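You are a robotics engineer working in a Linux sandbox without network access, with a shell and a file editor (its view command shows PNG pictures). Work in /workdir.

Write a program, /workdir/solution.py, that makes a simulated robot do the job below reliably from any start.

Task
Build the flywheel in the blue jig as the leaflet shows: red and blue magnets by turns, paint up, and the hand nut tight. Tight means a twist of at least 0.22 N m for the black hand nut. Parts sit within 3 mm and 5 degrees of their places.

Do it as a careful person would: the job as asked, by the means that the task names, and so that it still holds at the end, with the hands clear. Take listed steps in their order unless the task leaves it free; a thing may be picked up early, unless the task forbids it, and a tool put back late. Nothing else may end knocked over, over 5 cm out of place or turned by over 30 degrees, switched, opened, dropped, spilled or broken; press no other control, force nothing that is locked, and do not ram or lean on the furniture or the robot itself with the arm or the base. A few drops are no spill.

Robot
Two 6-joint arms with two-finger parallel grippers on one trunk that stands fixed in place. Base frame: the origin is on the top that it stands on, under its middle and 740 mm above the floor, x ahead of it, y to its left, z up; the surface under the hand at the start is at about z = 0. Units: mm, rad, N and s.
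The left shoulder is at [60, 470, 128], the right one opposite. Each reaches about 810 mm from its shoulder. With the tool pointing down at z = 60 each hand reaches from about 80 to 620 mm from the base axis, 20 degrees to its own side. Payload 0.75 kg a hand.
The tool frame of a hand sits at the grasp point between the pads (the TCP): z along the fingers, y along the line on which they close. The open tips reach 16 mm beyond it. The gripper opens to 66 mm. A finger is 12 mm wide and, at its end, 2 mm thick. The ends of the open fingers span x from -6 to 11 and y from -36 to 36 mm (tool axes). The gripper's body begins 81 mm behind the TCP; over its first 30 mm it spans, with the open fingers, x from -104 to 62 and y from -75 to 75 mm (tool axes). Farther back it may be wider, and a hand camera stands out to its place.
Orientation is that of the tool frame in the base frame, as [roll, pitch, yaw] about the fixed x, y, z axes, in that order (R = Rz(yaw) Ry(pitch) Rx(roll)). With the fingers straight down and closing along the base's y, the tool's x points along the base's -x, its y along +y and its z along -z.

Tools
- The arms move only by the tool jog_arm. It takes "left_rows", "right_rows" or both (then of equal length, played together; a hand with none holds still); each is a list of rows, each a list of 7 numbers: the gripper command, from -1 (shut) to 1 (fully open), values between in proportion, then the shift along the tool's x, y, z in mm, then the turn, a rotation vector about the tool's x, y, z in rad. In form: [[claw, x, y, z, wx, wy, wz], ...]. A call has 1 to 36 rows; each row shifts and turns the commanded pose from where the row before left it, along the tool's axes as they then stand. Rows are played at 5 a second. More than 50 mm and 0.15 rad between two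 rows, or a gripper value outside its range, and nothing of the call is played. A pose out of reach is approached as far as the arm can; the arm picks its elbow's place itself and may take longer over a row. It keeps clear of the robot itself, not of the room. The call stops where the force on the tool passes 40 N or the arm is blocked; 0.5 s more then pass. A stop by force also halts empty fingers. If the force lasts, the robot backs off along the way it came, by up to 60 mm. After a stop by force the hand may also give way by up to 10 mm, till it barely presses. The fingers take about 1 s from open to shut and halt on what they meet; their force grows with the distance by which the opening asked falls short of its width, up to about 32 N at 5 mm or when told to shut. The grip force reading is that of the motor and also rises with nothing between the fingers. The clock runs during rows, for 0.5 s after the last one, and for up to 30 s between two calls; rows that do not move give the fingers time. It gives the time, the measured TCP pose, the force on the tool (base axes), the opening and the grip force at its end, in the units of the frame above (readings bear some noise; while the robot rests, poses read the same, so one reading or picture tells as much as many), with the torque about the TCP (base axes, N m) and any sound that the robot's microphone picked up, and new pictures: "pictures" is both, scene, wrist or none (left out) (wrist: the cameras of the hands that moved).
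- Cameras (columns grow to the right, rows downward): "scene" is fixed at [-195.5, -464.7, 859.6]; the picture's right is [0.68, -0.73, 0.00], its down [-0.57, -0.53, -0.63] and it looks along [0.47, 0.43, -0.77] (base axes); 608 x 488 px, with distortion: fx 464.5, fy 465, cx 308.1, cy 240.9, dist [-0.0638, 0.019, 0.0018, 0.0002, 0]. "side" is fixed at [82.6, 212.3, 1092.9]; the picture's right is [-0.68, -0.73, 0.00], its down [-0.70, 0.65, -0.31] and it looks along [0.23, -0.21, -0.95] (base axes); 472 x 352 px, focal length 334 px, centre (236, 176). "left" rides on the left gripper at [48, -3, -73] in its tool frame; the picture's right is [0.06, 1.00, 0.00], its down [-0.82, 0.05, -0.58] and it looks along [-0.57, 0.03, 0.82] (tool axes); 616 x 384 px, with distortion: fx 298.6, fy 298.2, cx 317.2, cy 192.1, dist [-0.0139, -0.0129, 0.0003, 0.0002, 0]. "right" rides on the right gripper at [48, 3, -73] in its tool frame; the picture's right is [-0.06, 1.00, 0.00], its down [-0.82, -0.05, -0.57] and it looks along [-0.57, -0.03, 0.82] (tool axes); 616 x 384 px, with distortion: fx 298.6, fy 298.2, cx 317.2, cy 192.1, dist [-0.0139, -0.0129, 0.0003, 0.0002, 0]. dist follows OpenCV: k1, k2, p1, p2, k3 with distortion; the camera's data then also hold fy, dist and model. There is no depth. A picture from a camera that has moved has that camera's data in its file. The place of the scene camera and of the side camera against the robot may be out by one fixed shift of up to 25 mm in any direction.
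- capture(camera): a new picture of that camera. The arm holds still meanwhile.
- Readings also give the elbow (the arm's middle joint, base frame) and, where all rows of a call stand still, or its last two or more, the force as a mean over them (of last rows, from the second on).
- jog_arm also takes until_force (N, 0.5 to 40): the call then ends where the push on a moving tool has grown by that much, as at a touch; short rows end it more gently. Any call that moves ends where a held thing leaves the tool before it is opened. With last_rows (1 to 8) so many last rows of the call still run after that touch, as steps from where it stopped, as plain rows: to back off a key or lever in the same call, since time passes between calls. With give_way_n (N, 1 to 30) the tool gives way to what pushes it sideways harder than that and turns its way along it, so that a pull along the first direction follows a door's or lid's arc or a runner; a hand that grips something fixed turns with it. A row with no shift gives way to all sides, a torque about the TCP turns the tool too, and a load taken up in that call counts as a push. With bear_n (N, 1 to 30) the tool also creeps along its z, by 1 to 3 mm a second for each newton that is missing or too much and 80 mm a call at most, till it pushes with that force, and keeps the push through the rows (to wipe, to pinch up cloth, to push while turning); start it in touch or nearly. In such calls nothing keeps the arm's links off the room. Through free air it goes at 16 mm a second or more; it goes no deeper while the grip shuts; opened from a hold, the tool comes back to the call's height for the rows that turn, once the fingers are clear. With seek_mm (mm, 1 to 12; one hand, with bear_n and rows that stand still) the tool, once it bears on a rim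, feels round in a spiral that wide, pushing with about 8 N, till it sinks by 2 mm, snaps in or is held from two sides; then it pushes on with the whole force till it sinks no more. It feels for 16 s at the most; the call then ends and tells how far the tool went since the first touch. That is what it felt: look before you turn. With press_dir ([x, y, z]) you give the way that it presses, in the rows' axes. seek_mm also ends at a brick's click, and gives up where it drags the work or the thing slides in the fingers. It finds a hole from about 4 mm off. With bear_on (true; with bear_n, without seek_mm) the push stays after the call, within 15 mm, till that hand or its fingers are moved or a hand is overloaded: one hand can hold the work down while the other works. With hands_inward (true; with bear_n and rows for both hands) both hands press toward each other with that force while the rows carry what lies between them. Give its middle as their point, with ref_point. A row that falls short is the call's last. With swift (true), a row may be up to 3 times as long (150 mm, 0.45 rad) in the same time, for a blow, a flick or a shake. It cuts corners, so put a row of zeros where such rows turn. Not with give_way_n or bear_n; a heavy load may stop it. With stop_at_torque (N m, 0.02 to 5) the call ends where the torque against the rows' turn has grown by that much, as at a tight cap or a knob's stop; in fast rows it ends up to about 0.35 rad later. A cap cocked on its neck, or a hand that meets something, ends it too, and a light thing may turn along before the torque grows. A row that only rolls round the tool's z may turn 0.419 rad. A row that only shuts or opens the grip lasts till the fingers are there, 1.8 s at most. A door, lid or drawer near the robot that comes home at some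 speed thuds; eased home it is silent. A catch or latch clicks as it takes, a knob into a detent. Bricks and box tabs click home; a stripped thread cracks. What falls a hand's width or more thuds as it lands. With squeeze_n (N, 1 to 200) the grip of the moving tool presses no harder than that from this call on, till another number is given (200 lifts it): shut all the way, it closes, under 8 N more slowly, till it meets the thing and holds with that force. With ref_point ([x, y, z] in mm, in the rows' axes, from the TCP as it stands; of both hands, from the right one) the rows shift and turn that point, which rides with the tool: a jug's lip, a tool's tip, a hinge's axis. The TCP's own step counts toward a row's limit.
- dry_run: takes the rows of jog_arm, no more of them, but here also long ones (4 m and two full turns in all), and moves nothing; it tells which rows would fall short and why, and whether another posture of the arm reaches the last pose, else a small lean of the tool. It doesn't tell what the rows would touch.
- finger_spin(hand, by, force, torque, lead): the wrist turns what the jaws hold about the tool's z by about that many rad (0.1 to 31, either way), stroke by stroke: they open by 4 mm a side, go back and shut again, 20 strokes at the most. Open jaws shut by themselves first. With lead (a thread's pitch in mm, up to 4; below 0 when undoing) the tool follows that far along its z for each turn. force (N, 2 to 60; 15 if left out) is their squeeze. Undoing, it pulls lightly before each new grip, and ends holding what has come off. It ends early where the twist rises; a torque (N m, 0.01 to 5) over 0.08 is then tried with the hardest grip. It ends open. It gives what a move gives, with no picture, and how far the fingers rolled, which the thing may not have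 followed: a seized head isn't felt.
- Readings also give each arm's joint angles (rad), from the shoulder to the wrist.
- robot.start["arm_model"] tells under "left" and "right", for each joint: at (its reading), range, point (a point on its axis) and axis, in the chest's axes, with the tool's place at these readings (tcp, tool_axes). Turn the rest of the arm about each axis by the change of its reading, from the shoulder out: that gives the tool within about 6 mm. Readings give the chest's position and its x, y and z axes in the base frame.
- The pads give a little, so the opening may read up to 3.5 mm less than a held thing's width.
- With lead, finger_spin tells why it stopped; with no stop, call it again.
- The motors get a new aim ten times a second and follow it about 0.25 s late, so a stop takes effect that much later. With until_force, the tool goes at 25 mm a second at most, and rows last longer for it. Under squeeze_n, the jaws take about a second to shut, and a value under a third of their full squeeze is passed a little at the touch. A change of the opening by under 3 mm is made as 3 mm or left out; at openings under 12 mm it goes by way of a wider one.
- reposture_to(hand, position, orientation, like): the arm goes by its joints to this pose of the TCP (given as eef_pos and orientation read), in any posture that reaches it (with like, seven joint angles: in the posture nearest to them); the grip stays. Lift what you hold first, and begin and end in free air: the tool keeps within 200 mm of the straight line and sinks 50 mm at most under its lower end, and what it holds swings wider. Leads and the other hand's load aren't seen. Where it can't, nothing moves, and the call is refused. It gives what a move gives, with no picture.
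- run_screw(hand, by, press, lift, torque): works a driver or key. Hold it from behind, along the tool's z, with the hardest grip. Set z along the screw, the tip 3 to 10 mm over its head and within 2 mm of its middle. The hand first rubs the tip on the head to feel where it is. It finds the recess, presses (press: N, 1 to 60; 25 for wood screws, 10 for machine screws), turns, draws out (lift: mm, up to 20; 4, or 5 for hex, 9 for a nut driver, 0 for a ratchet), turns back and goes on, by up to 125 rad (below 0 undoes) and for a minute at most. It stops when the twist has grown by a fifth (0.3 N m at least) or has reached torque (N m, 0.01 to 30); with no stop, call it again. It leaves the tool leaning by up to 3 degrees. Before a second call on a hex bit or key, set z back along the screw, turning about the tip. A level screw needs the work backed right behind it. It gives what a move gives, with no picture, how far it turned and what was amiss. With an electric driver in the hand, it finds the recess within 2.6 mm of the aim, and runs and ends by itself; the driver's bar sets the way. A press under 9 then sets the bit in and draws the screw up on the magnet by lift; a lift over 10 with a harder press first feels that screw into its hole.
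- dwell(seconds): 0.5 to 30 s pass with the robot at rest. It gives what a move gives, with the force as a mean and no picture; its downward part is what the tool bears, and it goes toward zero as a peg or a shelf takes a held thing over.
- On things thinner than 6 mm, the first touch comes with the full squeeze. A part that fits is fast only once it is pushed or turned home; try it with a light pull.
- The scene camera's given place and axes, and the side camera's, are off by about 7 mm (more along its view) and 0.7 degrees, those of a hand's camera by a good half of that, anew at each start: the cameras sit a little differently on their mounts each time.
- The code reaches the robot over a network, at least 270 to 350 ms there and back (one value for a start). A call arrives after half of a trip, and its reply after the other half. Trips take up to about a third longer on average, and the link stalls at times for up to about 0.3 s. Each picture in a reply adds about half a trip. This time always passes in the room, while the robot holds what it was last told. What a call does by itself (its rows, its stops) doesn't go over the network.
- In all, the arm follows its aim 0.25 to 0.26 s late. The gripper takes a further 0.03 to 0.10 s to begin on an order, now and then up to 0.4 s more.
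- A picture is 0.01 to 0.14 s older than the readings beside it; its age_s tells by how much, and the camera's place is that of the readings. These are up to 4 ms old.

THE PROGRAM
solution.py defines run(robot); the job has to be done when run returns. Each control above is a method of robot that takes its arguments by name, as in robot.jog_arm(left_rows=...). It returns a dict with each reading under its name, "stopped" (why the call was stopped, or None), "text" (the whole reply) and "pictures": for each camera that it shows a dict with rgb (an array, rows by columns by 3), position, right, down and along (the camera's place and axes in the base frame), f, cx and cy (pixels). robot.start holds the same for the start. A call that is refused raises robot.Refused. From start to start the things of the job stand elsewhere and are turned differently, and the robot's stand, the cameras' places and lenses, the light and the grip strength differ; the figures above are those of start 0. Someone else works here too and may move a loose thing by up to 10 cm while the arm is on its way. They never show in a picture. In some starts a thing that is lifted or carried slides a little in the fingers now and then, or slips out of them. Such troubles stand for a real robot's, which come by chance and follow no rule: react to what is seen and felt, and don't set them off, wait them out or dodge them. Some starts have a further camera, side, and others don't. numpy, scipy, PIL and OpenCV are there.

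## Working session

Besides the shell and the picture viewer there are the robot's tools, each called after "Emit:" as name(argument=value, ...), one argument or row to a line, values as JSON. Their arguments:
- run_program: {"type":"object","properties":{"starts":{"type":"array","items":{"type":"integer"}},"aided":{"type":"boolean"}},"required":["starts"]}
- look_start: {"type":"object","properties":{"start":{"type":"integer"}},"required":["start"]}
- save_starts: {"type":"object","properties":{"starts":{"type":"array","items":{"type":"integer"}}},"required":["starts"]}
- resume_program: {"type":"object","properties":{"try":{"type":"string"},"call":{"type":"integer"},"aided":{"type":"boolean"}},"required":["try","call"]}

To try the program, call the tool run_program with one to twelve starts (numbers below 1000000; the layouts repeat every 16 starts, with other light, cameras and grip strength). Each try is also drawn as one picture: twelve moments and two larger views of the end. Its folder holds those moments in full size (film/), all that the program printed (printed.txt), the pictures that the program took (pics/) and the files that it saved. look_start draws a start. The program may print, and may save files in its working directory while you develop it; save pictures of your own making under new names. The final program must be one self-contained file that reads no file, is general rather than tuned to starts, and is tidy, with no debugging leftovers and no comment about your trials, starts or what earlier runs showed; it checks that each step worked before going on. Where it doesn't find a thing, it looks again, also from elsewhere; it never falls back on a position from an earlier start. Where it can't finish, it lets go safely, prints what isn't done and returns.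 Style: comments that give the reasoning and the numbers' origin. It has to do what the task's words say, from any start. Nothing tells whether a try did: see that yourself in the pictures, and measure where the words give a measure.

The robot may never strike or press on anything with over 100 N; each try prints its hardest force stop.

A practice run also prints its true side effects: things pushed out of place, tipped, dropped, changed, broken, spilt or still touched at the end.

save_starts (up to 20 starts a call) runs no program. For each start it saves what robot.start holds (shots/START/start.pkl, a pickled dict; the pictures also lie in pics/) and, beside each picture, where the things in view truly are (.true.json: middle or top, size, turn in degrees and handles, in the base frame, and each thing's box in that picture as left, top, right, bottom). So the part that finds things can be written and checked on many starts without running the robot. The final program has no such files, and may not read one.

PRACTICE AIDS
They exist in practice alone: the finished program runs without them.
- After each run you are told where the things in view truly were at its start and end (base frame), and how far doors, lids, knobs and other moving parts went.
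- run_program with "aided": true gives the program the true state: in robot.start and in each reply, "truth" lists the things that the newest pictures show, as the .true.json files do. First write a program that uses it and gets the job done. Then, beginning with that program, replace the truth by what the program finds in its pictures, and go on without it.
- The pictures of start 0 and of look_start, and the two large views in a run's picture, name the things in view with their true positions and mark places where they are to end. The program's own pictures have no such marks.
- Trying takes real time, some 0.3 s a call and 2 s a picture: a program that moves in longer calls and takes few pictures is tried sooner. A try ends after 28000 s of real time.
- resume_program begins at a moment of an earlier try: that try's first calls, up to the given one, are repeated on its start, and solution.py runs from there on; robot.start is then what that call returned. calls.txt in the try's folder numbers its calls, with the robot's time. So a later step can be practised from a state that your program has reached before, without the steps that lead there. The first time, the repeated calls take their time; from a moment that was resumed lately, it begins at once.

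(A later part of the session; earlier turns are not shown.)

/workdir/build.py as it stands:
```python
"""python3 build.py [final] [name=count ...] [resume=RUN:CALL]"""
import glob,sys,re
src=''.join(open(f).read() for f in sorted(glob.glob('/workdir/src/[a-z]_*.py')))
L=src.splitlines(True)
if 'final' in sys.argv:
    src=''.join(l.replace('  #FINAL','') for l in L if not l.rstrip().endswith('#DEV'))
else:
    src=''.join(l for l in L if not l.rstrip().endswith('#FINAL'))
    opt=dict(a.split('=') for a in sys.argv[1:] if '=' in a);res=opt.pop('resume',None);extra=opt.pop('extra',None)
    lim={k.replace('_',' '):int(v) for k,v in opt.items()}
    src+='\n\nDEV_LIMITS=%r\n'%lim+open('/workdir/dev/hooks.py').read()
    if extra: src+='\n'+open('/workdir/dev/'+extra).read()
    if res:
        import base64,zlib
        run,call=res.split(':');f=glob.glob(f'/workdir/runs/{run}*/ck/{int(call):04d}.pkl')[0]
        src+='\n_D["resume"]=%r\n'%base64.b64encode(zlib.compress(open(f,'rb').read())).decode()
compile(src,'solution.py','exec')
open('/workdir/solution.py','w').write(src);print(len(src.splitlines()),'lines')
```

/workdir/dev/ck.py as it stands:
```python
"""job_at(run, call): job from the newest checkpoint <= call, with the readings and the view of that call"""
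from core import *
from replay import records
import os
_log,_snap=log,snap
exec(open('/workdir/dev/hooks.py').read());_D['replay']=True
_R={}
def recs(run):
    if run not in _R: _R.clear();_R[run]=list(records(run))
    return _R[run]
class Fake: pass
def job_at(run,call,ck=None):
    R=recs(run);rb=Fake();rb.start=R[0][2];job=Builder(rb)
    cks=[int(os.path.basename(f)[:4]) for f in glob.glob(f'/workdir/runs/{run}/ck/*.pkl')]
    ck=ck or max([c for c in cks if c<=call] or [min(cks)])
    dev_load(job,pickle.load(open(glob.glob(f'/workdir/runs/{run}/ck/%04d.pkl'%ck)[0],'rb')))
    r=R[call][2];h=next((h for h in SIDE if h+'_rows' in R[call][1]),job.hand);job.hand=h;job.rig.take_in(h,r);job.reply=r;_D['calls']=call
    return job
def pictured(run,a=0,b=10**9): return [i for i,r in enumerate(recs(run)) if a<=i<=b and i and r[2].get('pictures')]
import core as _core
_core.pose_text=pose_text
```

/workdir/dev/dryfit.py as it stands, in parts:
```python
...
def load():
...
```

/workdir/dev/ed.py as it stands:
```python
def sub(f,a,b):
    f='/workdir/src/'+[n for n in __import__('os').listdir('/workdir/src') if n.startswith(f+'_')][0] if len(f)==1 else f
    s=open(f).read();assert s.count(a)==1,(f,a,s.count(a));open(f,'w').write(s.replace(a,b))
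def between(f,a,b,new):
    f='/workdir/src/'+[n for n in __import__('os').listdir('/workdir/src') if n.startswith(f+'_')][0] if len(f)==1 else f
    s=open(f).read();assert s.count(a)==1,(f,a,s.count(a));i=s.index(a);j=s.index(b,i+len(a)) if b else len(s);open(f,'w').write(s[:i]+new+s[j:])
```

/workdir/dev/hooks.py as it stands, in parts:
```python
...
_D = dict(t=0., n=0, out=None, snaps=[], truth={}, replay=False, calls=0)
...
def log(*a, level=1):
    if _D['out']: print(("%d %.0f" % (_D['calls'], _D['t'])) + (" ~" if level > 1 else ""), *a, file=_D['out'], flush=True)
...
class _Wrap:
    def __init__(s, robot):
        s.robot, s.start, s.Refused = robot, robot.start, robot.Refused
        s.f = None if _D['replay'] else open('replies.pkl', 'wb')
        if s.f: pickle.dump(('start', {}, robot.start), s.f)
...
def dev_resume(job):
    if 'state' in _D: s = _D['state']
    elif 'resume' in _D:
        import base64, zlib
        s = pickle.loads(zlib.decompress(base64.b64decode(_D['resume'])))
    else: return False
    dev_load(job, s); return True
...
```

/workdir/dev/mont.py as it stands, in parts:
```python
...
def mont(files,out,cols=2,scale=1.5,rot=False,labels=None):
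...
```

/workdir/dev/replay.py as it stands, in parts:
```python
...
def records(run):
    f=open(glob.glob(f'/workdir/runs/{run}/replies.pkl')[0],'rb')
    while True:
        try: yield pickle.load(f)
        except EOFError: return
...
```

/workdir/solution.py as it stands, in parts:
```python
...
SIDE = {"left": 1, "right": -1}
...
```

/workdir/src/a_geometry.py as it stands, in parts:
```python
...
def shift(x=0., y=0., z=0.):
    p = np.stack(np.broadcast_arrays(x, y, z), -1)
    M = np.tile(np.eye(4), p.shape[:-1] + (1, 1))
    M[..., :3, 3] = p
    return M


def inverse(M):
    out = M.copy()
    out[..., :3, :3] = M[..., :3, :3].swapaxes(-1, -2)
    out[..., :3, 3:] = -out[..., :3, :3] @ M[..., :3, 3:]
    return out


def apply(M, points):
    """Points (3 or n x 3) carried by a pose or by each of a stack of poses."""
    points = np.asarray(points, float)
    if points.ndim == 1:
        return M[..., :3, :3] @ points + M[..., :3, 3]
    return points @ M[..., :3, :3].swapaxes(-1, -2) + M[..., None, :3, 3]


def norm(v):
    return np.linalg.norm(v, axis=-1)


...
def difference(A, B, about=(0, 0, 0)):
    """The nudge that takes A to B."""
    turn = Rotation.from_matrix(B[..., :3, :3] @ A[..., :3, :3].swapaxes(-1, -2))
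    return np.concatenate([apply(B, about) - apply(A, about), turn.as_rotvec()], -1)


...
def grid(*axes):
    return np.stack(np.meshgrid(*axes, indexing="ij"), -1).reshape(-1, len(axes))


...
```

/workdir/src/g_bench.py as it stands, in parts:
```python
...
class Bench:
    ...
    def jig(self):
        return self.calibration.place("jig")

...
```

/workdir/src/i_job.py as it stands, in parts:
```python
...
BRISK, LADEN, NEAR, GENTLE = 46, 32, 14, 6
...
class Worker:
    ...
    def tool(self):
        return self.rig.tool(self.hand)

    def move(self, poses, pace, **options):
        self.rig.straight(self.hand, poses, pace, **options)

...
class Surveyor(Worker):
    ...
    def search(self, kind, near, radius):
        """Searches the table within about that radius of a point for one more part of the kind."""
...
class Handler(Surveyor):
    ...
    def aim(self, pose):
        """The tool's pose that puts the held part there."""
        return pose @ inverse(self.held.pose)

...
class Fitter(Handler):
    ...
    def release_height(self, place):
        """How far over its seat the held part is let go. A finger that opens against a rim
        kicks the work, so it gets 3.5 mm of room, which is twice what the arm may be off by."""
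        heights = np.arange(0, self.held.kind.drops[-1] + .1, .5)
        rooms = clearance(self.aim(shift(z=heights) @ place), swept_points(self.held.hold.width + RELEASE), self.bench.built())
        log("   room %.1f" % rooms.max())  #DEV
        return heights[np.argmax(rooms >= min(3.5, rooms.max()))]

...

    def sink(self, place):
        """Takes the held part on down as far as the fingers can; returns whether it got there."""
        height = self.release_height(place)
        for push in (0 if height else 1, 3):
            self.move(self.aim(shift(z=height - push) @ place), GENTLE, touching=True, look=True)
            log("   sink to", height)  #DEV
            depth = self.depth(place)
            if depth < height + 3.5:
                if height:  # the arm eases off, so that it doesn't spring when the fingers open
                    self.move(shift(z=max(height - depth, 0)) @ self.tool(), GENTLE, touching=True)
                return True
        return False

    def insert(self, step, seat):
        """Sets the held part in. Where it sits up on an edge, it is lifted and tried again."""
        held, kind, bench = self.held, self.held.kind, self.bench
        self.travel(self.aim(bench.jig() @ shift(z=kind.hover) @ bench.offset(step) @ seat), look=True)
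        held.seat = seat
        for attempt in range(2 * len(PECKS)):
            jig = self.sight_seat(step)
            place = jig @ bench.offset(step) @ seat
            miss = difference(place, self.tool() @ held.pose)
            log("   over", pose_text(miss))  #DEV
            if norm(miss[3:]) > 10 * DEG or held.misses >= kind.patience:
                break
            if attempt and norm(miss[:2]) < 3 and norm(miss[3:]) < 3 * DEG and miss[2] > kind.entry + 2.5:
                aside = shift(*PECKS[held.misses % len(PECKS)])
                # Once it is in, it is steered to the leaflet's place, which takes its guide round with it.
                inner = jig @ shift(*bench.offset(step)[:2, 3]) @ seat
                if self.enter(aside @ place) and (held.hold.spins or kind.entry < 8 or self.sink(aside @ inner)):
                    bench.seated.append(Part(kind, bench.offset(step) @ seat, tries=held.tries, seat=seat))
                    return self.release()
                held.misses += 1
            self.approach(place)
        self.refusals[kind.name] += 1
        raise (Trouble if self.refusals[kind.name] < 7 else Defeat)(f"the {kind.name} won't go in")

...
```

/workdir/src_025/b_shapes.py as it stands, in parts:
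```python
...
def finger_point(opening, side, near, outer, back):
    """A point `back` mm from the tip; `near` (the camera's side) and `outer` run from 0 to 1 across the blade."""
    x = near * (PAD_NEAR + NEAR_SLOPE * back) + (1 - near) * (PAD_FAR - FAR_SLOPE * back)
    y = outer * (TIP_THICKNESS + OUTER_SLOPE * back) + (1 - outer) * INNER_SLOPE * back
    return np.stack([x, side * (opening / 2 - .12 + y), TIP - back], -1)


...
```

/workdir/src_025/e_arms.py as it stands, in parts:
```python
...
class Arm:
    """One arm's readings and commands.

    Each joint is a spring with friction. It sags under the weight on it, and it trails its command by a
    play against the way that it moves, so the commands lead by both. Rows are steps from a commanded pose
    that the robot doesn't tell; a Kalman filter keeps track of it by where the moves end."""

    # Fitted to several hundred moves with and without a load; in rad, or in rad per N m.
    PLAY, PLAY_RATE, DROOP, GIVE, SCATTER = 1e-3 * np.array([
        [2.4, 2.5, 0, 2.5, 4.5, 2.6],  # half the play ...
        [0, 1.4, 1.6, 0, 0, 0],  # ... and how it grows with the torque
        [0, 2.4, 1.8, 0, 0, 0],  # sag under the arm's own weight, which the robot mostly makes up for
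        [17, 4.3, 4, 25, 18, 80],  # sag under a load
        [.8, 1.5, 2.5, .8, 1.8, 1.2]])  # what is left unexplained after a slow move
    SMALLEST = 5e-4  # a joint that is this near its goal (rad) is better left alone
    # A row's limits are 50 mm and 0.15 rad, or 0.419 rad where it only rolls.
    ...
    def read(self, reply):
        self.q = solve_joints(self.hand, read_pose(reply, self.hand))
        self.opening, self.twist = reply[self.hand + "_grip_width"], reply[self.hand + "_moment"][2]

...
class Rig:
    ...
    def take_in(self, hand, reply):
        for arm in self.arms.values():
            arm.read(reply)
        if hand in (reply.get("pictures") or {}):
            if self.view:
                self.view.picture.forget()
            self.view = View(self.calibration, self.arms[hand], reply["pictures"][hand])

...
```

```bash
cd /workdir; awk '($1>=93 && $1<=101)' runs/025_start192/out.txt | grep -v "overlap\|   fit\|jig 0\|guide" | cut -c1-150; cd dev; cat > rel.py <<'E'
"""for each rivet/magnet release: believed depth against the truth"""
import glob,re,sys
import numpy as np
for name,seat in (('rivet',33),('magnet',48)):
  rows=[]
  for f in sorted(glob.glob('/workdir/runs/02[2-5]*/out.txt')):
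    L=open(f).read().splitlines();kind='';z={}
    for i,l in enumerate(L):
        w=l.split()
        if not w or not w[0].isdigit(): continue
        c=int(w[0]);m=re.search(r'PART (\w+(?: magnet)?)',l)
        if m: kind=m.group(1)
        if name not in kind: continue
        m=re.search(r'truth (.*?) \[(.*?)\] yaw (\S+) tilt (\S+)',l)
        if m and name in m.group(1) and float(m.group(2).split(',')[2])>seat+1: z[c]=(float(m.group(2).split(',')[2])-seat,float(m.group(4)))
        m=re.search(r'sink to (\S+)',l)
        if m and c in z:
            d=next(x for x in L[i:] if ' depth ' in x);d=float(d.split()[3])
            rows.append((f.split('/')[-2],c,float(m.group(1)),d,*z[c]))
  e=np.array([r[4]-r[3] for r in rows]);print(name,len(rows),'true-believed: mean %.1f sd %.1f'%(e.mean(),e.std()),'targets',np.percentile([r[2] for r in rows],[5,25,50,75,95]))
  for r in rows:
    if r[3]<r[2]+3.5 and (r[4]-r[3]>3 or r[4]>(12.5 if name=='rivet' else 21)): print('  ',r)
E
python3 rel.py
```

```text
93 356 ~     move 4 miss [0.4 0.1 -1.0|-0.2 0.2 0.2] dq [ 1.4  5.2 -3.5 -2.9  1.8  0.4] way [ 1.  1.  1. -1. -1.  1.] w 21.4
93 356    at [-0.4  -0.06  0.96]
93 356    at [-0.4  -0.06  0.96]
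94 357 ~       truth steel rivet [385.0, -385.0, 11.0] yaw -64.0 tilt 1
94 357    grip 9.8 of 11.0
95 359 ~       truth steel rivet [384.0, -385.0, 37.0] yaw -64.0 tilt 1
95 359 ~     move 6 miss [-0.7 0.2 -2.2|-0.3 0.4 0.1] dq [ 2.6  7.2 -1.2 -3.5  2.4  3.7] way [ 0. -1. -1.  0.  1. -1.] w 9.8
95 359 ~     searched 0.77 29 vs 0.77 29 [-0.0 0.3 0.2|-1.0 -0.3 0.0]
95 359    feel 0.77 1.00 [-0.1 0.2 0.3|-1.0 -0.3 0.0] *
95 359    deliver ('cost 0.7', '(23.4 13.5 22.0 t0.0 h60.0)')
96 366 ~       truth steel rivet [345.0, 23.0, 67.0] yaw -5.0 tilt 1
96 366 ~     move 26 miss [0.7 0.4 -0.4|-0.1 -0.1 -0.1] dq [ 0.   5.2 -8.6 -2.2  3.3  1.5] way [ 1.   1.   1.  -0.6 -1.   1. ] w 9.8
96 366 ~     searched 0.66 13 vs 0.48 11 [-5.0 -0.3 2.3|0.3 -17.3 0.1]
96 366    feel 0.48 1.00 [-0.0 0.1 -0.1|-0.5 0.0 0.0] 
96 366    over [1.7 0.6 35.1|0.3 -0.2 0.4]
97 368 ~       truth steel rivet [345.0, 23.0, 56.0] yaw -6.0 tilt 1
97 368 ~     move 4 miss [1.3 -0.4 0.9|0.3 -0.1 0.1] dq [-2.6 -5.   6.5  0.9 -6.9 -5.3] way [ 1. -1.  1.  0. -1.  1.] w 9.8
97 368 ~     searched 0.54 14 vs 0.53 14 [-0.2 0.1 0.6|-0.7 -0.1 0.0]
97 368    feel 0.53 1.00 [-0.0 0.0 0.3|-0.3 0.0 0.0] 
97 368    over [1.5 -0.1 23.5|0.5 0.2 0.2]
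98 370 ~       truth steel rivet [344.0, 23.0, 46.0] yaw -6.0 tilt 1
98 370 ~     move 5 miss [0.3 0.4 0.4|-0.2 -0.2 0.1] dq [  1.4   5.4 -11.9  -4.1   7.9  -0.7] way [ 1.  1.  1. -1. -1.  1.] w 9.8
98 370 ~     searched 0.60 11 vs 0.46 7 [-4.5 0.1 -1.5|-0.6 -29.0 -0.4]
98 370    feel 0.46 1.00 [0.0 -0.2 -0.4|1.1 -0.2 -0.0] 
98 370    depth 13.5 [0.3 -0.4 13.4|-1.3 0.5 0.1]
98 370    room 2.8
99 372 ~       truth steel rivet [321.0, 37.0, 33.0] yaw 130.0 tilt 0
99 372 ~       truth steel rivet [344.0, 24.0, 44.0] yaw -5.0 tilt 1
99 372 ~     move 4 miss [1.3 0.3 2.6|-0.0 -0.1 -0.3] dq [ -0.9   4.5 -17.4  -1.9  11.6   5.4] way [ 0. -1.  1.  1. -1. -1.] w 9.8
99 372    sink to 8.5
99 372 ~     searched 0.61 11 vs 0.46 7 [-4.4 0.1 -1.6|-0.4 -28.5 -0.3]
99 372    feel 0.46 1.00 [-0.0 -0.1 -0.4|0.9 -0.3 -0.0] 
99 372    depth 11.6 [0.9 -1.2 11.5|-1.1 0.1 -0.4]
100 374 ~       truth steel rivet [321.0, -17.0, 33.0] yaw -41.0 tilt 0
100 374 ~       truth steel rivet [345.0, 25.0, 51.0] yaw -5.0 tilt 0
100 374 ~     move 2 miss [0.8 1.6 7.8|0.4 -0.4 -0.0] dq [  0.8  -0.6 -24.9  -1.5  16.1   1.7] way [0. 0. 0. 0. 0. 0.] w 9.8
101 375 ~       truth steel rivet [342.0, 22.0, 48.0] yaw -11.0 tilt 27
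rivet 256 true-believed: mean -0.4 sd 0.8 targets [ 5.5  6.5  7.5  9.5 11. ]
   ('022_start127', 125, 11.0, 13.0, 13.0, 0.0)
   ('025_start195', 106, 9.5, 11.2, 17.0, 9.0)
magnet 317 true-believed: mean -1.2 sd 0.8 targets [14.  15.  15.5 16.  17. ]
   ('025_start194', 376, 18.0, 20.2, 24.0, 39.0)
```

```bash
cd /workdir/dev; cat > ease.py <<'E'
import glob,re,sys
import numpy as np
R={}
for f in sorted(glob.glob('/workdir/runs/02[2-5]*/out.txt')):
    L=[l for l in open(f).read().splitlines() if 'truth' not in l and 'searched' not in l and 'feel' not in l];kind=''
    for i,l in enumerate(L):
        m=re.search(r'PART (\w+(?: magnet)?)',l)
        if m: kind=m.group(1).split()[-1]
        m=re.search(r'sink to (\S+)',l)
        if m and float(m.group(1))>0 and 'move 2 ' in L[i+2]+' ' or m and float(m.group(1))>0 and 'way [0. 0. 0. 0. 0. 0.]' in L[i+2]:
            h=float(m.group(1));d=float(L[i+1].split()[3]);v=[float(x) for x in re.findall(r'-?\d+\.\d+',L[i+2][L[i+2].index('['):])]
            R.setdefault(kind,[]).append((h,d,max(d,h)+v[2],np.hypot(v[0],v[1]),v[2],f.split('/')[-2],l.split()[0]))
for k,r in R.items():
    a=np.array([x[:5] for x in r]);print(k,len(r),'depth-h',np.percentile(a[:,1]-a[:,0],[0,5,50,95,100]).round(1),'after-h',np.percentile(a[:,2]-a[:,0],[0,5,50,95,100]).round(1),'after',np.percentile(a[:,2],[0,5,50,95,100]).round(1),'side',np.percentile(a[:,3],[50,95,100]).round(1))
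    for x in r:
        if x[2]-x[0]>4 or x[3]>2.3: print('    ',*[round(y,1) if isinstance(y,float) else y for y in x])
E
python3 ease.py
```

```text
rivet 251 depth-h [-3.  -1.9  0.3  1.5  3.4] after-h [-2.7 -1.1  0.3  2.1 10.9] after [ 3.6  5.   8.2 12.2 19.4] side [0.4 1.  1.8]
     11.0 13.0 15.9 1.2 2.9 022_start127 125
     6.5 7.7 11.0 0.6 3.3 023_start139 138
     7.0 5.6 11.7 1.4 4.7 024_start158 148
     8.5 11.6 19.4 1.8 7.8 025_start192 99
     9.0 10.9 15.7 0.7 4.8 025_start207 83
cage 42 depth-h [-2.2 -1.1  0.7  2.3  3.4] after-h [-2.2 -1.7  0.   2.2  2.9] after [ 8.4  9.3 11.8 14.9 15.9] side [0.4 1.2 1.5]
magnet 288 depth-h [-3.3 -1.6  0.6  2.4  3.5] after-h [-3.  -1.   0.6  2.9  6.9] after [11.8 13.7 16.1 18.7 23.4] side [0.4 1.1 1.8]
     15.5 15.1 19.9 0.8 4.4 022_start112 248
     16.5 16.0 22.9 0.5 6.4 022_start117 251
     14.5 15.8 18.8 0.4 3.0 022_start126 257
     16.5 19.2 23.4 0.5 4.2 023_start142 227
     15.0 17.1 19.5 0.8 2.4 024_start152 268
     16.0 15.5 22.5 0.5 6.5 025_start192 336
liner 37 depth-h [-3.1 -1.7  0.4  3.   3. ] after-h [-0.9 -0.5  0.7  3.7  5.7] after [ 5.1  7.4  9.8 13.4 14. ] side [0.3 0.9 1.1]
     6.0 4.4 11.7 0.2 5.7 022_start113 320
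     9.0 10.5 13.3 0.4 2.8 025_start192 373
```

```bash
cd /workdir/dev; export OMP_NUM_THREADS=1; python3 - <<'E'
from ed import *
between('i','''    def sink(self, place):''','''    def insert(self''','''    def ease(self, rise):
        """Lets the arm ease off and rise by so much, so that it doesn't spring when the fingers open.
        Near full stretch it may rise much more. Returns whether it came to rest low enough."""
        goal = shift(z=rise) @ self.tool()
        for _ in range(2):
            self.move(goal, GENTLE, touching=True)
            if difference(goal, self.tool())[2] < 2.5:
                return True
        return False

    def sink(self, place):
        """Takes the held part on down as far as the fingers can; returns whether it got there."""
        height = self.release_height(place)
        for push in (0 if height else 1, 3):
            self.move(self.aim(shift(z=height - push) @ place), GENTLE, touching=True, look=True)
            log("   sink to", height)  #DEV
            depth = self.depth(place)
            if depth < height + 3.5:
                return not height or self.ease(max(height - depth, 0))
        return False

''')
sub('e','''    # Fitted to several hundred moves with and without a load; in rad, or in rad per N m.''','''    # Measured on this type of arm, with and without a load; in rad, or in rad per N m.''')
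E
cd ..; python3 build.py resume=025_start195:127 time=820 troubles=30 wall=25
```

```text
2916 lines
```

Emit:
resume_program(
  try="025_start195",
  call=127,
  aided=true,
)

```text
start 195: the program crashed; ended at 463 s after 0 calls; force stops 0; side effects: none; picture: runs/026_start195/film.png
truly, at the start (base frame, mm): flywheel cup middle [230.0, 255.0, 17.0], turned -1.0 degrees; flywheel hub middle [374.0, 116.0, 12.0], turned -39.0 degrees; steel rivet middle [85.0, -278.0, 11.0], turned 173.0 degrees; steel rivet middle [571.0, -220.0, 11.0], turned -42.0 degrees; steel rivet middle [320.0, -384.0, 11.0], turned 49.0 degrees; steel rivet middle [71.0, -228.0, 11.0], turned -101.0 degrees; steel rivet middle [121.0, -355.0, 11.0], turned -66.0 degrees; magnet cage middle [440.0, 392.0, 13.0], turned -21.0 degrees; red magnet middle [142.0, -85.0, 12.0], turned 125.0 degrees; blue magnet middle [123.0, -183.0, 4.0], turned 119.0 degrees; red magnet middle [209.0, -152.0, 17.0], turned 0.0 degrees; blue magnet middle [209.0, -208.0, 17.0], turned 0.0 degrees; red magnet middle [251.0, -152.0, 17.0], turned 0.0 degrees; blue magnet middle [251.0, -208.0, 17.0], turned 0.0 degrees; red magnet middle [310.0, -115.0, 12.0], turned 128.0 degrees; blue magnet middle [363.0, -105.0, 12.0], turned -26.0 degrees
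truly, at the end (base frame, mm): flywheel cup middle [220.0, 10.0, 47.0], turned -90.0 degrees; flywheel hub middle [220.0, 10.0, 46.0], turned -90.0 degrees; steel rivet middle [189.0, -101.0, 11.0], turned 153.0 degrees; steel rivet middle [221.0, 37.0, 33.0], turned 163.0 degrees; steel rivet middle [571.0, -220.0, 11.0], turned -42.0 degrees; steel rivet middle [320.0, -384.0, 11.0], turned 49.0 degrees; steel rivet middle [220.0, -17.0, 33.0], turned -104.0 degrees; steel rivet middle [251.0, 44.0, 38.0], turned 3.0 degrees; magnet cage middle [440.0, 392.0, 13.0], turned -21.0 degrees; red magnet middle [142.0, -85.0, 12.0], turned 125.0 degrees; blue magnet middle [123.0, -183.0, 4.0], turned 119.0 degrees; red magnet middle [209.0, -152.0, 17.0], turned 0.0 degrees; blue magnet middle [209.0, -208.0, 17.0], turned 0.0 degrees; red magnet middle [251.0, -152.0, 17.0], turned 0.0 degrees; blue magnet middle [251.0, -208.0, 17.0], turned 0.0 degrees; red magnet middle [310.0, -115.0, 12.0], turned 128.0 degrees
Traceback (most recent call last):
  File "solution.py", line 2798, in run
    builder = Builder(robot)
  File "solution.py", line 2012, in __init__
    self.robot, self.rig = robot, Rig(robot)
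                                  ~~~^^^^^^^
  File "solution.py", line 1090, in __init__
    self.calibration = Calibration({hand: inverse(read_pose(start, hand)) @ Picture(start["pictures"][hand]).pose
                                                                                    ~~~~~~~~~~~~~~~~~^^^^^^
KeyError: 'left'
```

```bash
cd /workdir/dev; python3 - <<'E'
from ed import *
sub('hooks.py','''        s.f = None if _D['replay']''','''        if 'resume' in _D:
            blank = dict(rgb=np.zeros((384, 616, 3), np.uint8), position=[0, 0, 0], right=[1, 0, 0], down=[0, 1, 0], along=[0, 0, 1], f=300, cx=300, cy=200)
            s.start = dict(s.start, pictures={h: blank for h in SIDE})
        s.f = None if _D['replay']''')
E
sed -n '/^class Picture/,/def /p;' ../src/c_vision.py | head; sed -n '/^class Picture/,$p' ../src/c_vision.py | sed -n '4,18p'; cd ..; python3 build.py resume=025_start195:127 time=820 troubles=30 wall=25; python3 - <<'E'
import runpy,pickle,os
os.makedirs('/tmp/t',exist_ok=True);os.chdir('/tmp/t')
f=open('/workdir/runs/025_start195/replies.pkl','rb')
for i in range(128): r=pickle.load(f)[2]
class R:
    start=r
    class Refused(Exception): pass
    def jog_arm(s,**k): raise SystemExit('first move ok')
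runpy.run_path('/workdir/solution.py')['run'](R())
E
```

```text
class Picture:
    """One picture with its lens, and what is worked out from it. `pose` is the camera's, and
    `free` marks the pixels that the fingers don't cover."""

    def __init__(self, data):

    def __init__(self, data):
        self.rgb = data["rgb"]
        self.focal = np.array([data["f"], data.get("fy", data["f"])], float)
        self.centre = np.array([data["cx"], data["cy"]], float)
        self.lens = np.array(data.get("dist", np.zeros(5)), float)
        self.pose = shift(*data["position"])
        self.pose[:3, :3] = Rotation.from_matrix(np.array([data["right"], data["down"], data["along"]]).T).as_matrix()
        self.free = np.ones(self.rgb.shape[:2], np.uint8)
        self.maps = {}

    def forget(self):
        """Drops what is quickly worked out again, to save memory."""
        self.maps = {}
        for name in ("gradients", "hsv"):
2919 lines
first move ok
```

Emit:
resume_program(
  try="025_start195",
  call=127,
  aided=true,
)

```text
start 195: the program ran to its end; ended at 845 s after 105 calls; force stops 2, the hardest at 40 N; side effects: none; picture: runs/027_start195/film.png
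truly, at the start (base frame, mm): flywheel cup middle [230.0, 255.0, 17.0], turned -1.0 degrees; flywheel hub middle [374.0, 116.0, 12.0], turned -39.0 degrees; steel rivet middle [85.0, -278.0, 11.0], turned 173.0 degrees; steel rivet middle [571.0, -220.0, 11.0], turned -42.0 degrees; steel rivet middle [320.0, -384.0, 11.0], turned 49.0 degrees; steel rivet middle [71.0, -228.0, 11.0], turned -101.0 degrees; steel rivet middle [121.0, -355.0, 11.0], turned -66.0 degrees; magnet cage middle [440.0, 392.0, 13.0], turned -21.0 degrees; red magnet middle [142.0, -85.0, 12.0], turned 125.0 degrees; blue magnet middle [123.0, -183.0, 4.0], turned 119.0 degrees; red magnet middle [209.0, -152.0, 17.0], turned 0.0 degrees; blue magnet middle [209.0, -208.0, 17.0], turned 0.0 degrees; red magnet middle [251.0, -152.0, 17.0], turned 0.0 degrees; blue magnet middle [251.0, -208.0, 17.0], turned 0.0 degrees; red magnet middle [310.0, -115.0, 12.0], turned 128.0 degrees; blue magnet middle [363.0, -105.0, 12.0], turned -26.0 degrees
truly, at the end (base frame, mm): flywheel cup middle [216.0, 6.0, 53.0], turned -97.0 degrees; flywheel hub middle [220.0, 10.0, 53.0], turned -90.0 degrees; steel rivet middle [10.0, -179.0, 11.0], turned -90.0 degrees; steel rivet middle [571.0, -220.0, 11.0], turned -42.0 degrees; steel rivet middle [320.0, -384.0, 11.0], turned 49.0 degrees; steel rivet middle [223.0, -19.0, 48.0], turned -123.0 degrees; steel rivet middle [240.0, -28.0, 42.0], turned 174.0 degrees; magnet cage middle [440.0, 392.0, 13.0], turned -21.0 degrees; red magnet middle [142.0, -85.0, 12.0], turned 125.0 degrees; blue magnet middle [123.0, -183.0, 4.0], turned 119.0 degrees; red magnet middle [209.0, -152.0, 17.0], turned 0.0 degrees; blue magnet middle [209.0, -208.0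, 17.0], turned 0.0 degrees; red magnet middle [251.0, -152.0, 17.0], turned 0.0 degrees; blue magnet middle [251.0, -208.0, 17.0], turned 0.0 degrees; red magnet middle [310.0, -115.0, 12.0], turned 128.0 degrees; blue magnet middle [363.0, -105.0, 12.0], turned -26.0 degrees
Not done, because dev: time. Not in place: 4 x rivet, 1 x cage, 4 x red magnet, 4 x blue magnet, 1 x liner, 1 x bar, 1 x nut.
t 844.6 cpu 77 MB 181
```

```bash
cd /workdir; ls runs | tail -2; grep -E "TROUBLE|SEARCH|PART|truth|grip |plan cost|  at |deliver|found|marks \[" runs/027_start195/out.txt | cut -c1-150 | head -70
```

```text
026_start195
027_start195
127 0 PART rivet 1.33 (252.7 37.5 35.9 t80.1 h137.0) ('right', 14.4)
128 476 ~       truth flywheel cup [220.0, 10.0, 47.0] yaw -90.0 tilt 0
128 476 ~       truth flywheel hub [220.0, 10.0, 46.0] yaw -90.0 tilt 0
128 476 ~       truth steel rivet [189.0, -101.0, 11.0] yaw 153.0 tilt 0
128 476 ~       truth steel rivet [221.0, 37.0, 33.0] yaw 163.0 tilt 0
128 476 ~       truth steel rivet [571.0, -220.0, 11.0] yaw -42.0 tilt 0
128 476 ~       truth steel rivet [320.0, -384.0, 11.0] yaw 49.0 tilt 0
128 476 ~       truth steel rivet [220.0, -17.0, 33.0] yaw -104.0 tilt 0
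128 476 ~       truth steel rivet [251.0, 44.0, 38.0] yaw 3.0 tilt 80
128 476 ~       truth magnet cage [440.0, 392.0, 13.0] yaw -21.0 tilt 0
128 476 ~       truth red magnet [142.0, -85.0, 12.0] yaw 125.0 tilt 0
128 476 ~       truth blue magnet [123.0, -183.0, 4.0] yaw 119.0 tilt 90
128 476 ~       truth red magnet [209.0, -152.0, 17.0] yaw 0.0 tilt 0
128 476 ~       truth blue magnet [209.0, -208.0, 17.0] yaw 0.0 tilt 0
128 476 ~       truth red magnet [251.0, -152.0, 17.0] yaw 0.0 tilt 0
128 476 ~       truth blue magnet [251.0, -208.0, 17.0] yaw 0.0 tilt 0
128 476 ~       truth red magnet [310.0, -115.0, 12.0] yaw 128.0 tilt 0
129 482 ~       truth blue magnet [363.0, -105.0, 12.0] yaw -26.0 tilt 0
129 482 ~       truth magnet liner [365.0, 244.0, 8.0] yaw -113.0 tilt 0
129 482    marks [0.12 0.31 0.28 0.11]
129 482    plan cost 17.3 lean 22 opening 23.0 goal (57.8 -97.5 2.3 t80.0 h-170.0)
132 497    at [-0.37 -0.93 -1.08]
133 498    at [ 0.04 -1.18 -0.28]
134 499 ~       truth steel rivet [220.0, 37.0, 33.0] yaw 162.0 tilt 0
134 499 ~       truth steel rivet [253.0, 43.0, 38.0] yaw 18.0 tilt 80
134 499    grip 12.7 of 11.0
135 501 ~       truth flywheel cup [220.0, 10.0, 57.0] yaw -99.0 tilt 2
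135 501 ~       truth flywheel hub [220.0, 9.0, 55.0] yaw -95.0 tilt 2
135 501 ~       truth steel rivet [223.0, 37.0, 43.0] yaw 169.0 tilt 1
135 501 ~       truth steel rivet [216.0, -17.0, 43.0] yaw -123.0 tilt 6
135 501 ~       truth steel rivet [260.0, 35.0, 47.0] yaw 7.0 tilt 78
135 501    deliver None
136 504 ~       truth flywheel cup [219.0, 8.0, 54.0] yaw -101.0 tilt 5
136 504 ~       truth flywheel hub [220.0, 10.0, 56.0] yaw -95.0 tilt 2
136 504 ~       truth steel rivet [224.0, 36.0, 44.0] yaw 165.0 tilt 9
136 504 ~       truth steel rivet [217.0, -17.0, 45.0] yaw -121.0 tilt 18
136 504 ~       truth steel rivet [259.0, 29.0, 47.0] yaw -111.0 tilt 76
136 504 TROUBLE the arm stopped: stopped in row 6 (right hand): the force on the tool passed its limit at 40 N (the readings are from after the stop);
138 507 ~       truth steel rivet [223.0, 36.0, 44.0] yaw 163.0 tilt 8
138 507 ~       truth steel rivet [217.0, -17.0, 45.0] yaw -122.0 tilt 16
139 509 SEARCH rivet [256.39  42.88   0.  ] 120
142 520   found rivet 0.52 (259.9 26.0 35.2 t62.0 h144.0)
144 534    marks [0.09 0.4  0.38 0.34]
144 534 PART rivet 1.40 (264.8 25.2 34.4 t63.1 h141.6) ('right', 13.3)
146 554    marks [0.   0.   0.29 0.02]
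146 554    plan cost 11.9 lean 14 opening 21.0 goal (34.5 -149.5 0.0 t0.0 h0.0)
148 564 ~       truth flywheel cup [219.0, 10.0, 54.0] yaw -97.0 tilt 2
148 564 ~       truth flywheel hub [221.0, 10.0, 55.0] yaw -93.0 tilt 6
148 564 ~       truth steel rivet [218.0, -17.0, 47.0] yaw -119.0 tilt 19
148 564 ~       truth steel rivet [260.0, 33.0, 44.0] yaw -6.0 tilt 82
148 564    at [ 1.29 -1.12 -4.21]
149 566 ~       truth flywheel cup [219.0, 10.0, 54.0] yaw -97.0 tilt 3
149 566 ~       truth flywheel hub [221.0, 11.0, 55.0] yaw -93.0 tilt 6
149 566    at [ 1.37 -1.35 -4.  ]
150 568 ~       truth flywheel hub [220.0, 11.0, 55.0] yaw -93.0 tilt 6
150 568 ~       truth steel rivet [218.0, -17.0, 46.0] yaw -118.0 tilt 19
151 573 ~       truth flywheel cup [219.0, 9.0, 54.0] yaw -97.0 tilt 0
151 573 ~       truth flywheel hub [220.0, 10.0, 54.0] yaw -94.0 tilt 3
151 573 ~       truth steel rivet [218.0, -18.0, 45.0] yaw -118.0 tilt 18
151 573 ~       truth steel rivet [260.0, 33.0, 45.0] yaw 2.0 tilt 81
151 573    grip 13.7 of 11.0
152 575 ~       truth flywheel cup [218.0, 7.0, 55.0] yaw -95.0 tilt 9
152 575 ~       truth flywheel hub [220.0, 9.0, 57.0] yaw -92.0 tilt 5
152 575 ~       truth steel rivet [219.0, -17.0, 45.0] yaw -115.0 tilt 16
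152 575 ~       truth steel rivet [251.0, -23.0, 43.0] yaw 170.0 tilt 72
152 575    deliver ('cost 4.6', 'spot (34.5 -149.5 0.0 t0.0 h0.0)')
153 578 ~       truth flywheel cup [216.0, 3.0, 62.0] yaw -100.0 tilt 16
153 578 ~       truth flywheel hub [219.0, 6.0, 69.0] yaw -94.0 tilt 5
153 578 ~       truth steel rivet [217.0, -20.0, 54.0] yaw -115.0 tilt 5
153 578 ~       truth steel rivet [241.0, -31.0, 45.0] yaw 157.0 tilt 65
```

```bash
cd /workdir/dev; export OMP_NUM_THREADS=1; awk '$1>=129 && $1<=135' ../runs/027_start195/out.txt | grep -v truth | tail -14 | cut -c1-150; python3 - <<'E'
from ck import *
R=list(records('027_start195'))
job=job_at('025_start195',127)
for n in (131,133,134):
    job.rig.take_in('right',R[n-127][2]);t=inverse(job.bench.jig())@job.rig.tool('right');w=job.rig.arms['right'].opening
    p=apply(t,finger_point(w,*grid([-1,1],[0,1],[0],[0]).T));print(n,w,'r',norm(p[:,:2]).round(1),'z',p[:,2].round(1))
ims=[]
for n in (128,129,131,135):
    pic=R[n-127][2].get('pictures')
    if pic: ims.append(list(pic.values())[0]['rgb'][::-1,::-1,::-1].copy())
mont(ims,'/tmp/m.png',2,1.2)
E
```

```text
129 482    plan cost 17.3 lean 22 opening 23.0 goal (57.8 -97.5 2.3 t80.0 h-170.0)
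129 482    rising first
130 489 ~     move 4 miss [0.7 -1.3 -2.6|-0.5 -0.0 -0.3] dq [-0.3  3.4  1.9 -6.5  3.3  7.1] way [ 0. -1. -1.  1.  1. -1.] w 66.0
131 495 ~     move 23 miss [1.6 -0.2 1.9|0.2 -0.3 -0.3] dq [-1.7 -4.5  1.2 -2.9 -2.7  2.8] way [-1.  1.  1.  1. -1. -1.] w 22.8
131 495    fit rivet 0.56 = 0.74 0.75, 1.00 (252.0 36.9 34.0 t79.9 h134.3) [0.6 0.9 -1.0|0.0 -0.0 0.4]
132 497 ~     move 4 miss [0.3 0.9 1.1|0.1 -0.1 -0.0] dq [ 0.3  1.  -5.5 -0.6  1.6  2. ] way [ 1.  1.  1.  1. -1. -1.] w 22.8
132 497    at [-0.37 -0.93 -1.08]
133 498 ~     move 2 miss [0.1 1.0 0.3|0.3 -0.1 0.0] dq [ 0.4 -0.5  0.3  1.3 -5.2 -2.1] way [ 0. -1.  1.  1. -1. -1.] w 22.8
133 498    at [ 0.04 -1.18 -0.28]
134 499    grip 12.7 of 11.0
135 501 ~     move 6 miss [9.3 -6.3 -15.6|-0.5 -1.3 3.2] dq [-13.7  19.7  11.1 -19.1  -7.4 -74. ] way [ 0. -1. -1. -1.  1.  1.] w 8.1
135 501 ~     searched 0.52 8 vs 0.59 8 [0.8 1.2 -0.0|-0.1 6.0 -0.6]
135 501    feel 0.59 1.00 [0.7 -0.0 0.4|0.1 0.1 1.4] *
135 501    deliver None
131 22.8 r [61.3 55.8 45.  37.6] z [58.9 55.9 63.5 60.5]
133 22.8 r [62.5 56.8 46.6 39. ] z [36.8 33.8 41.5 38.4]
134 12.7 r [59.9 54.5 50.3 43.9] z [38.2 35.  40.5 37.3]
```

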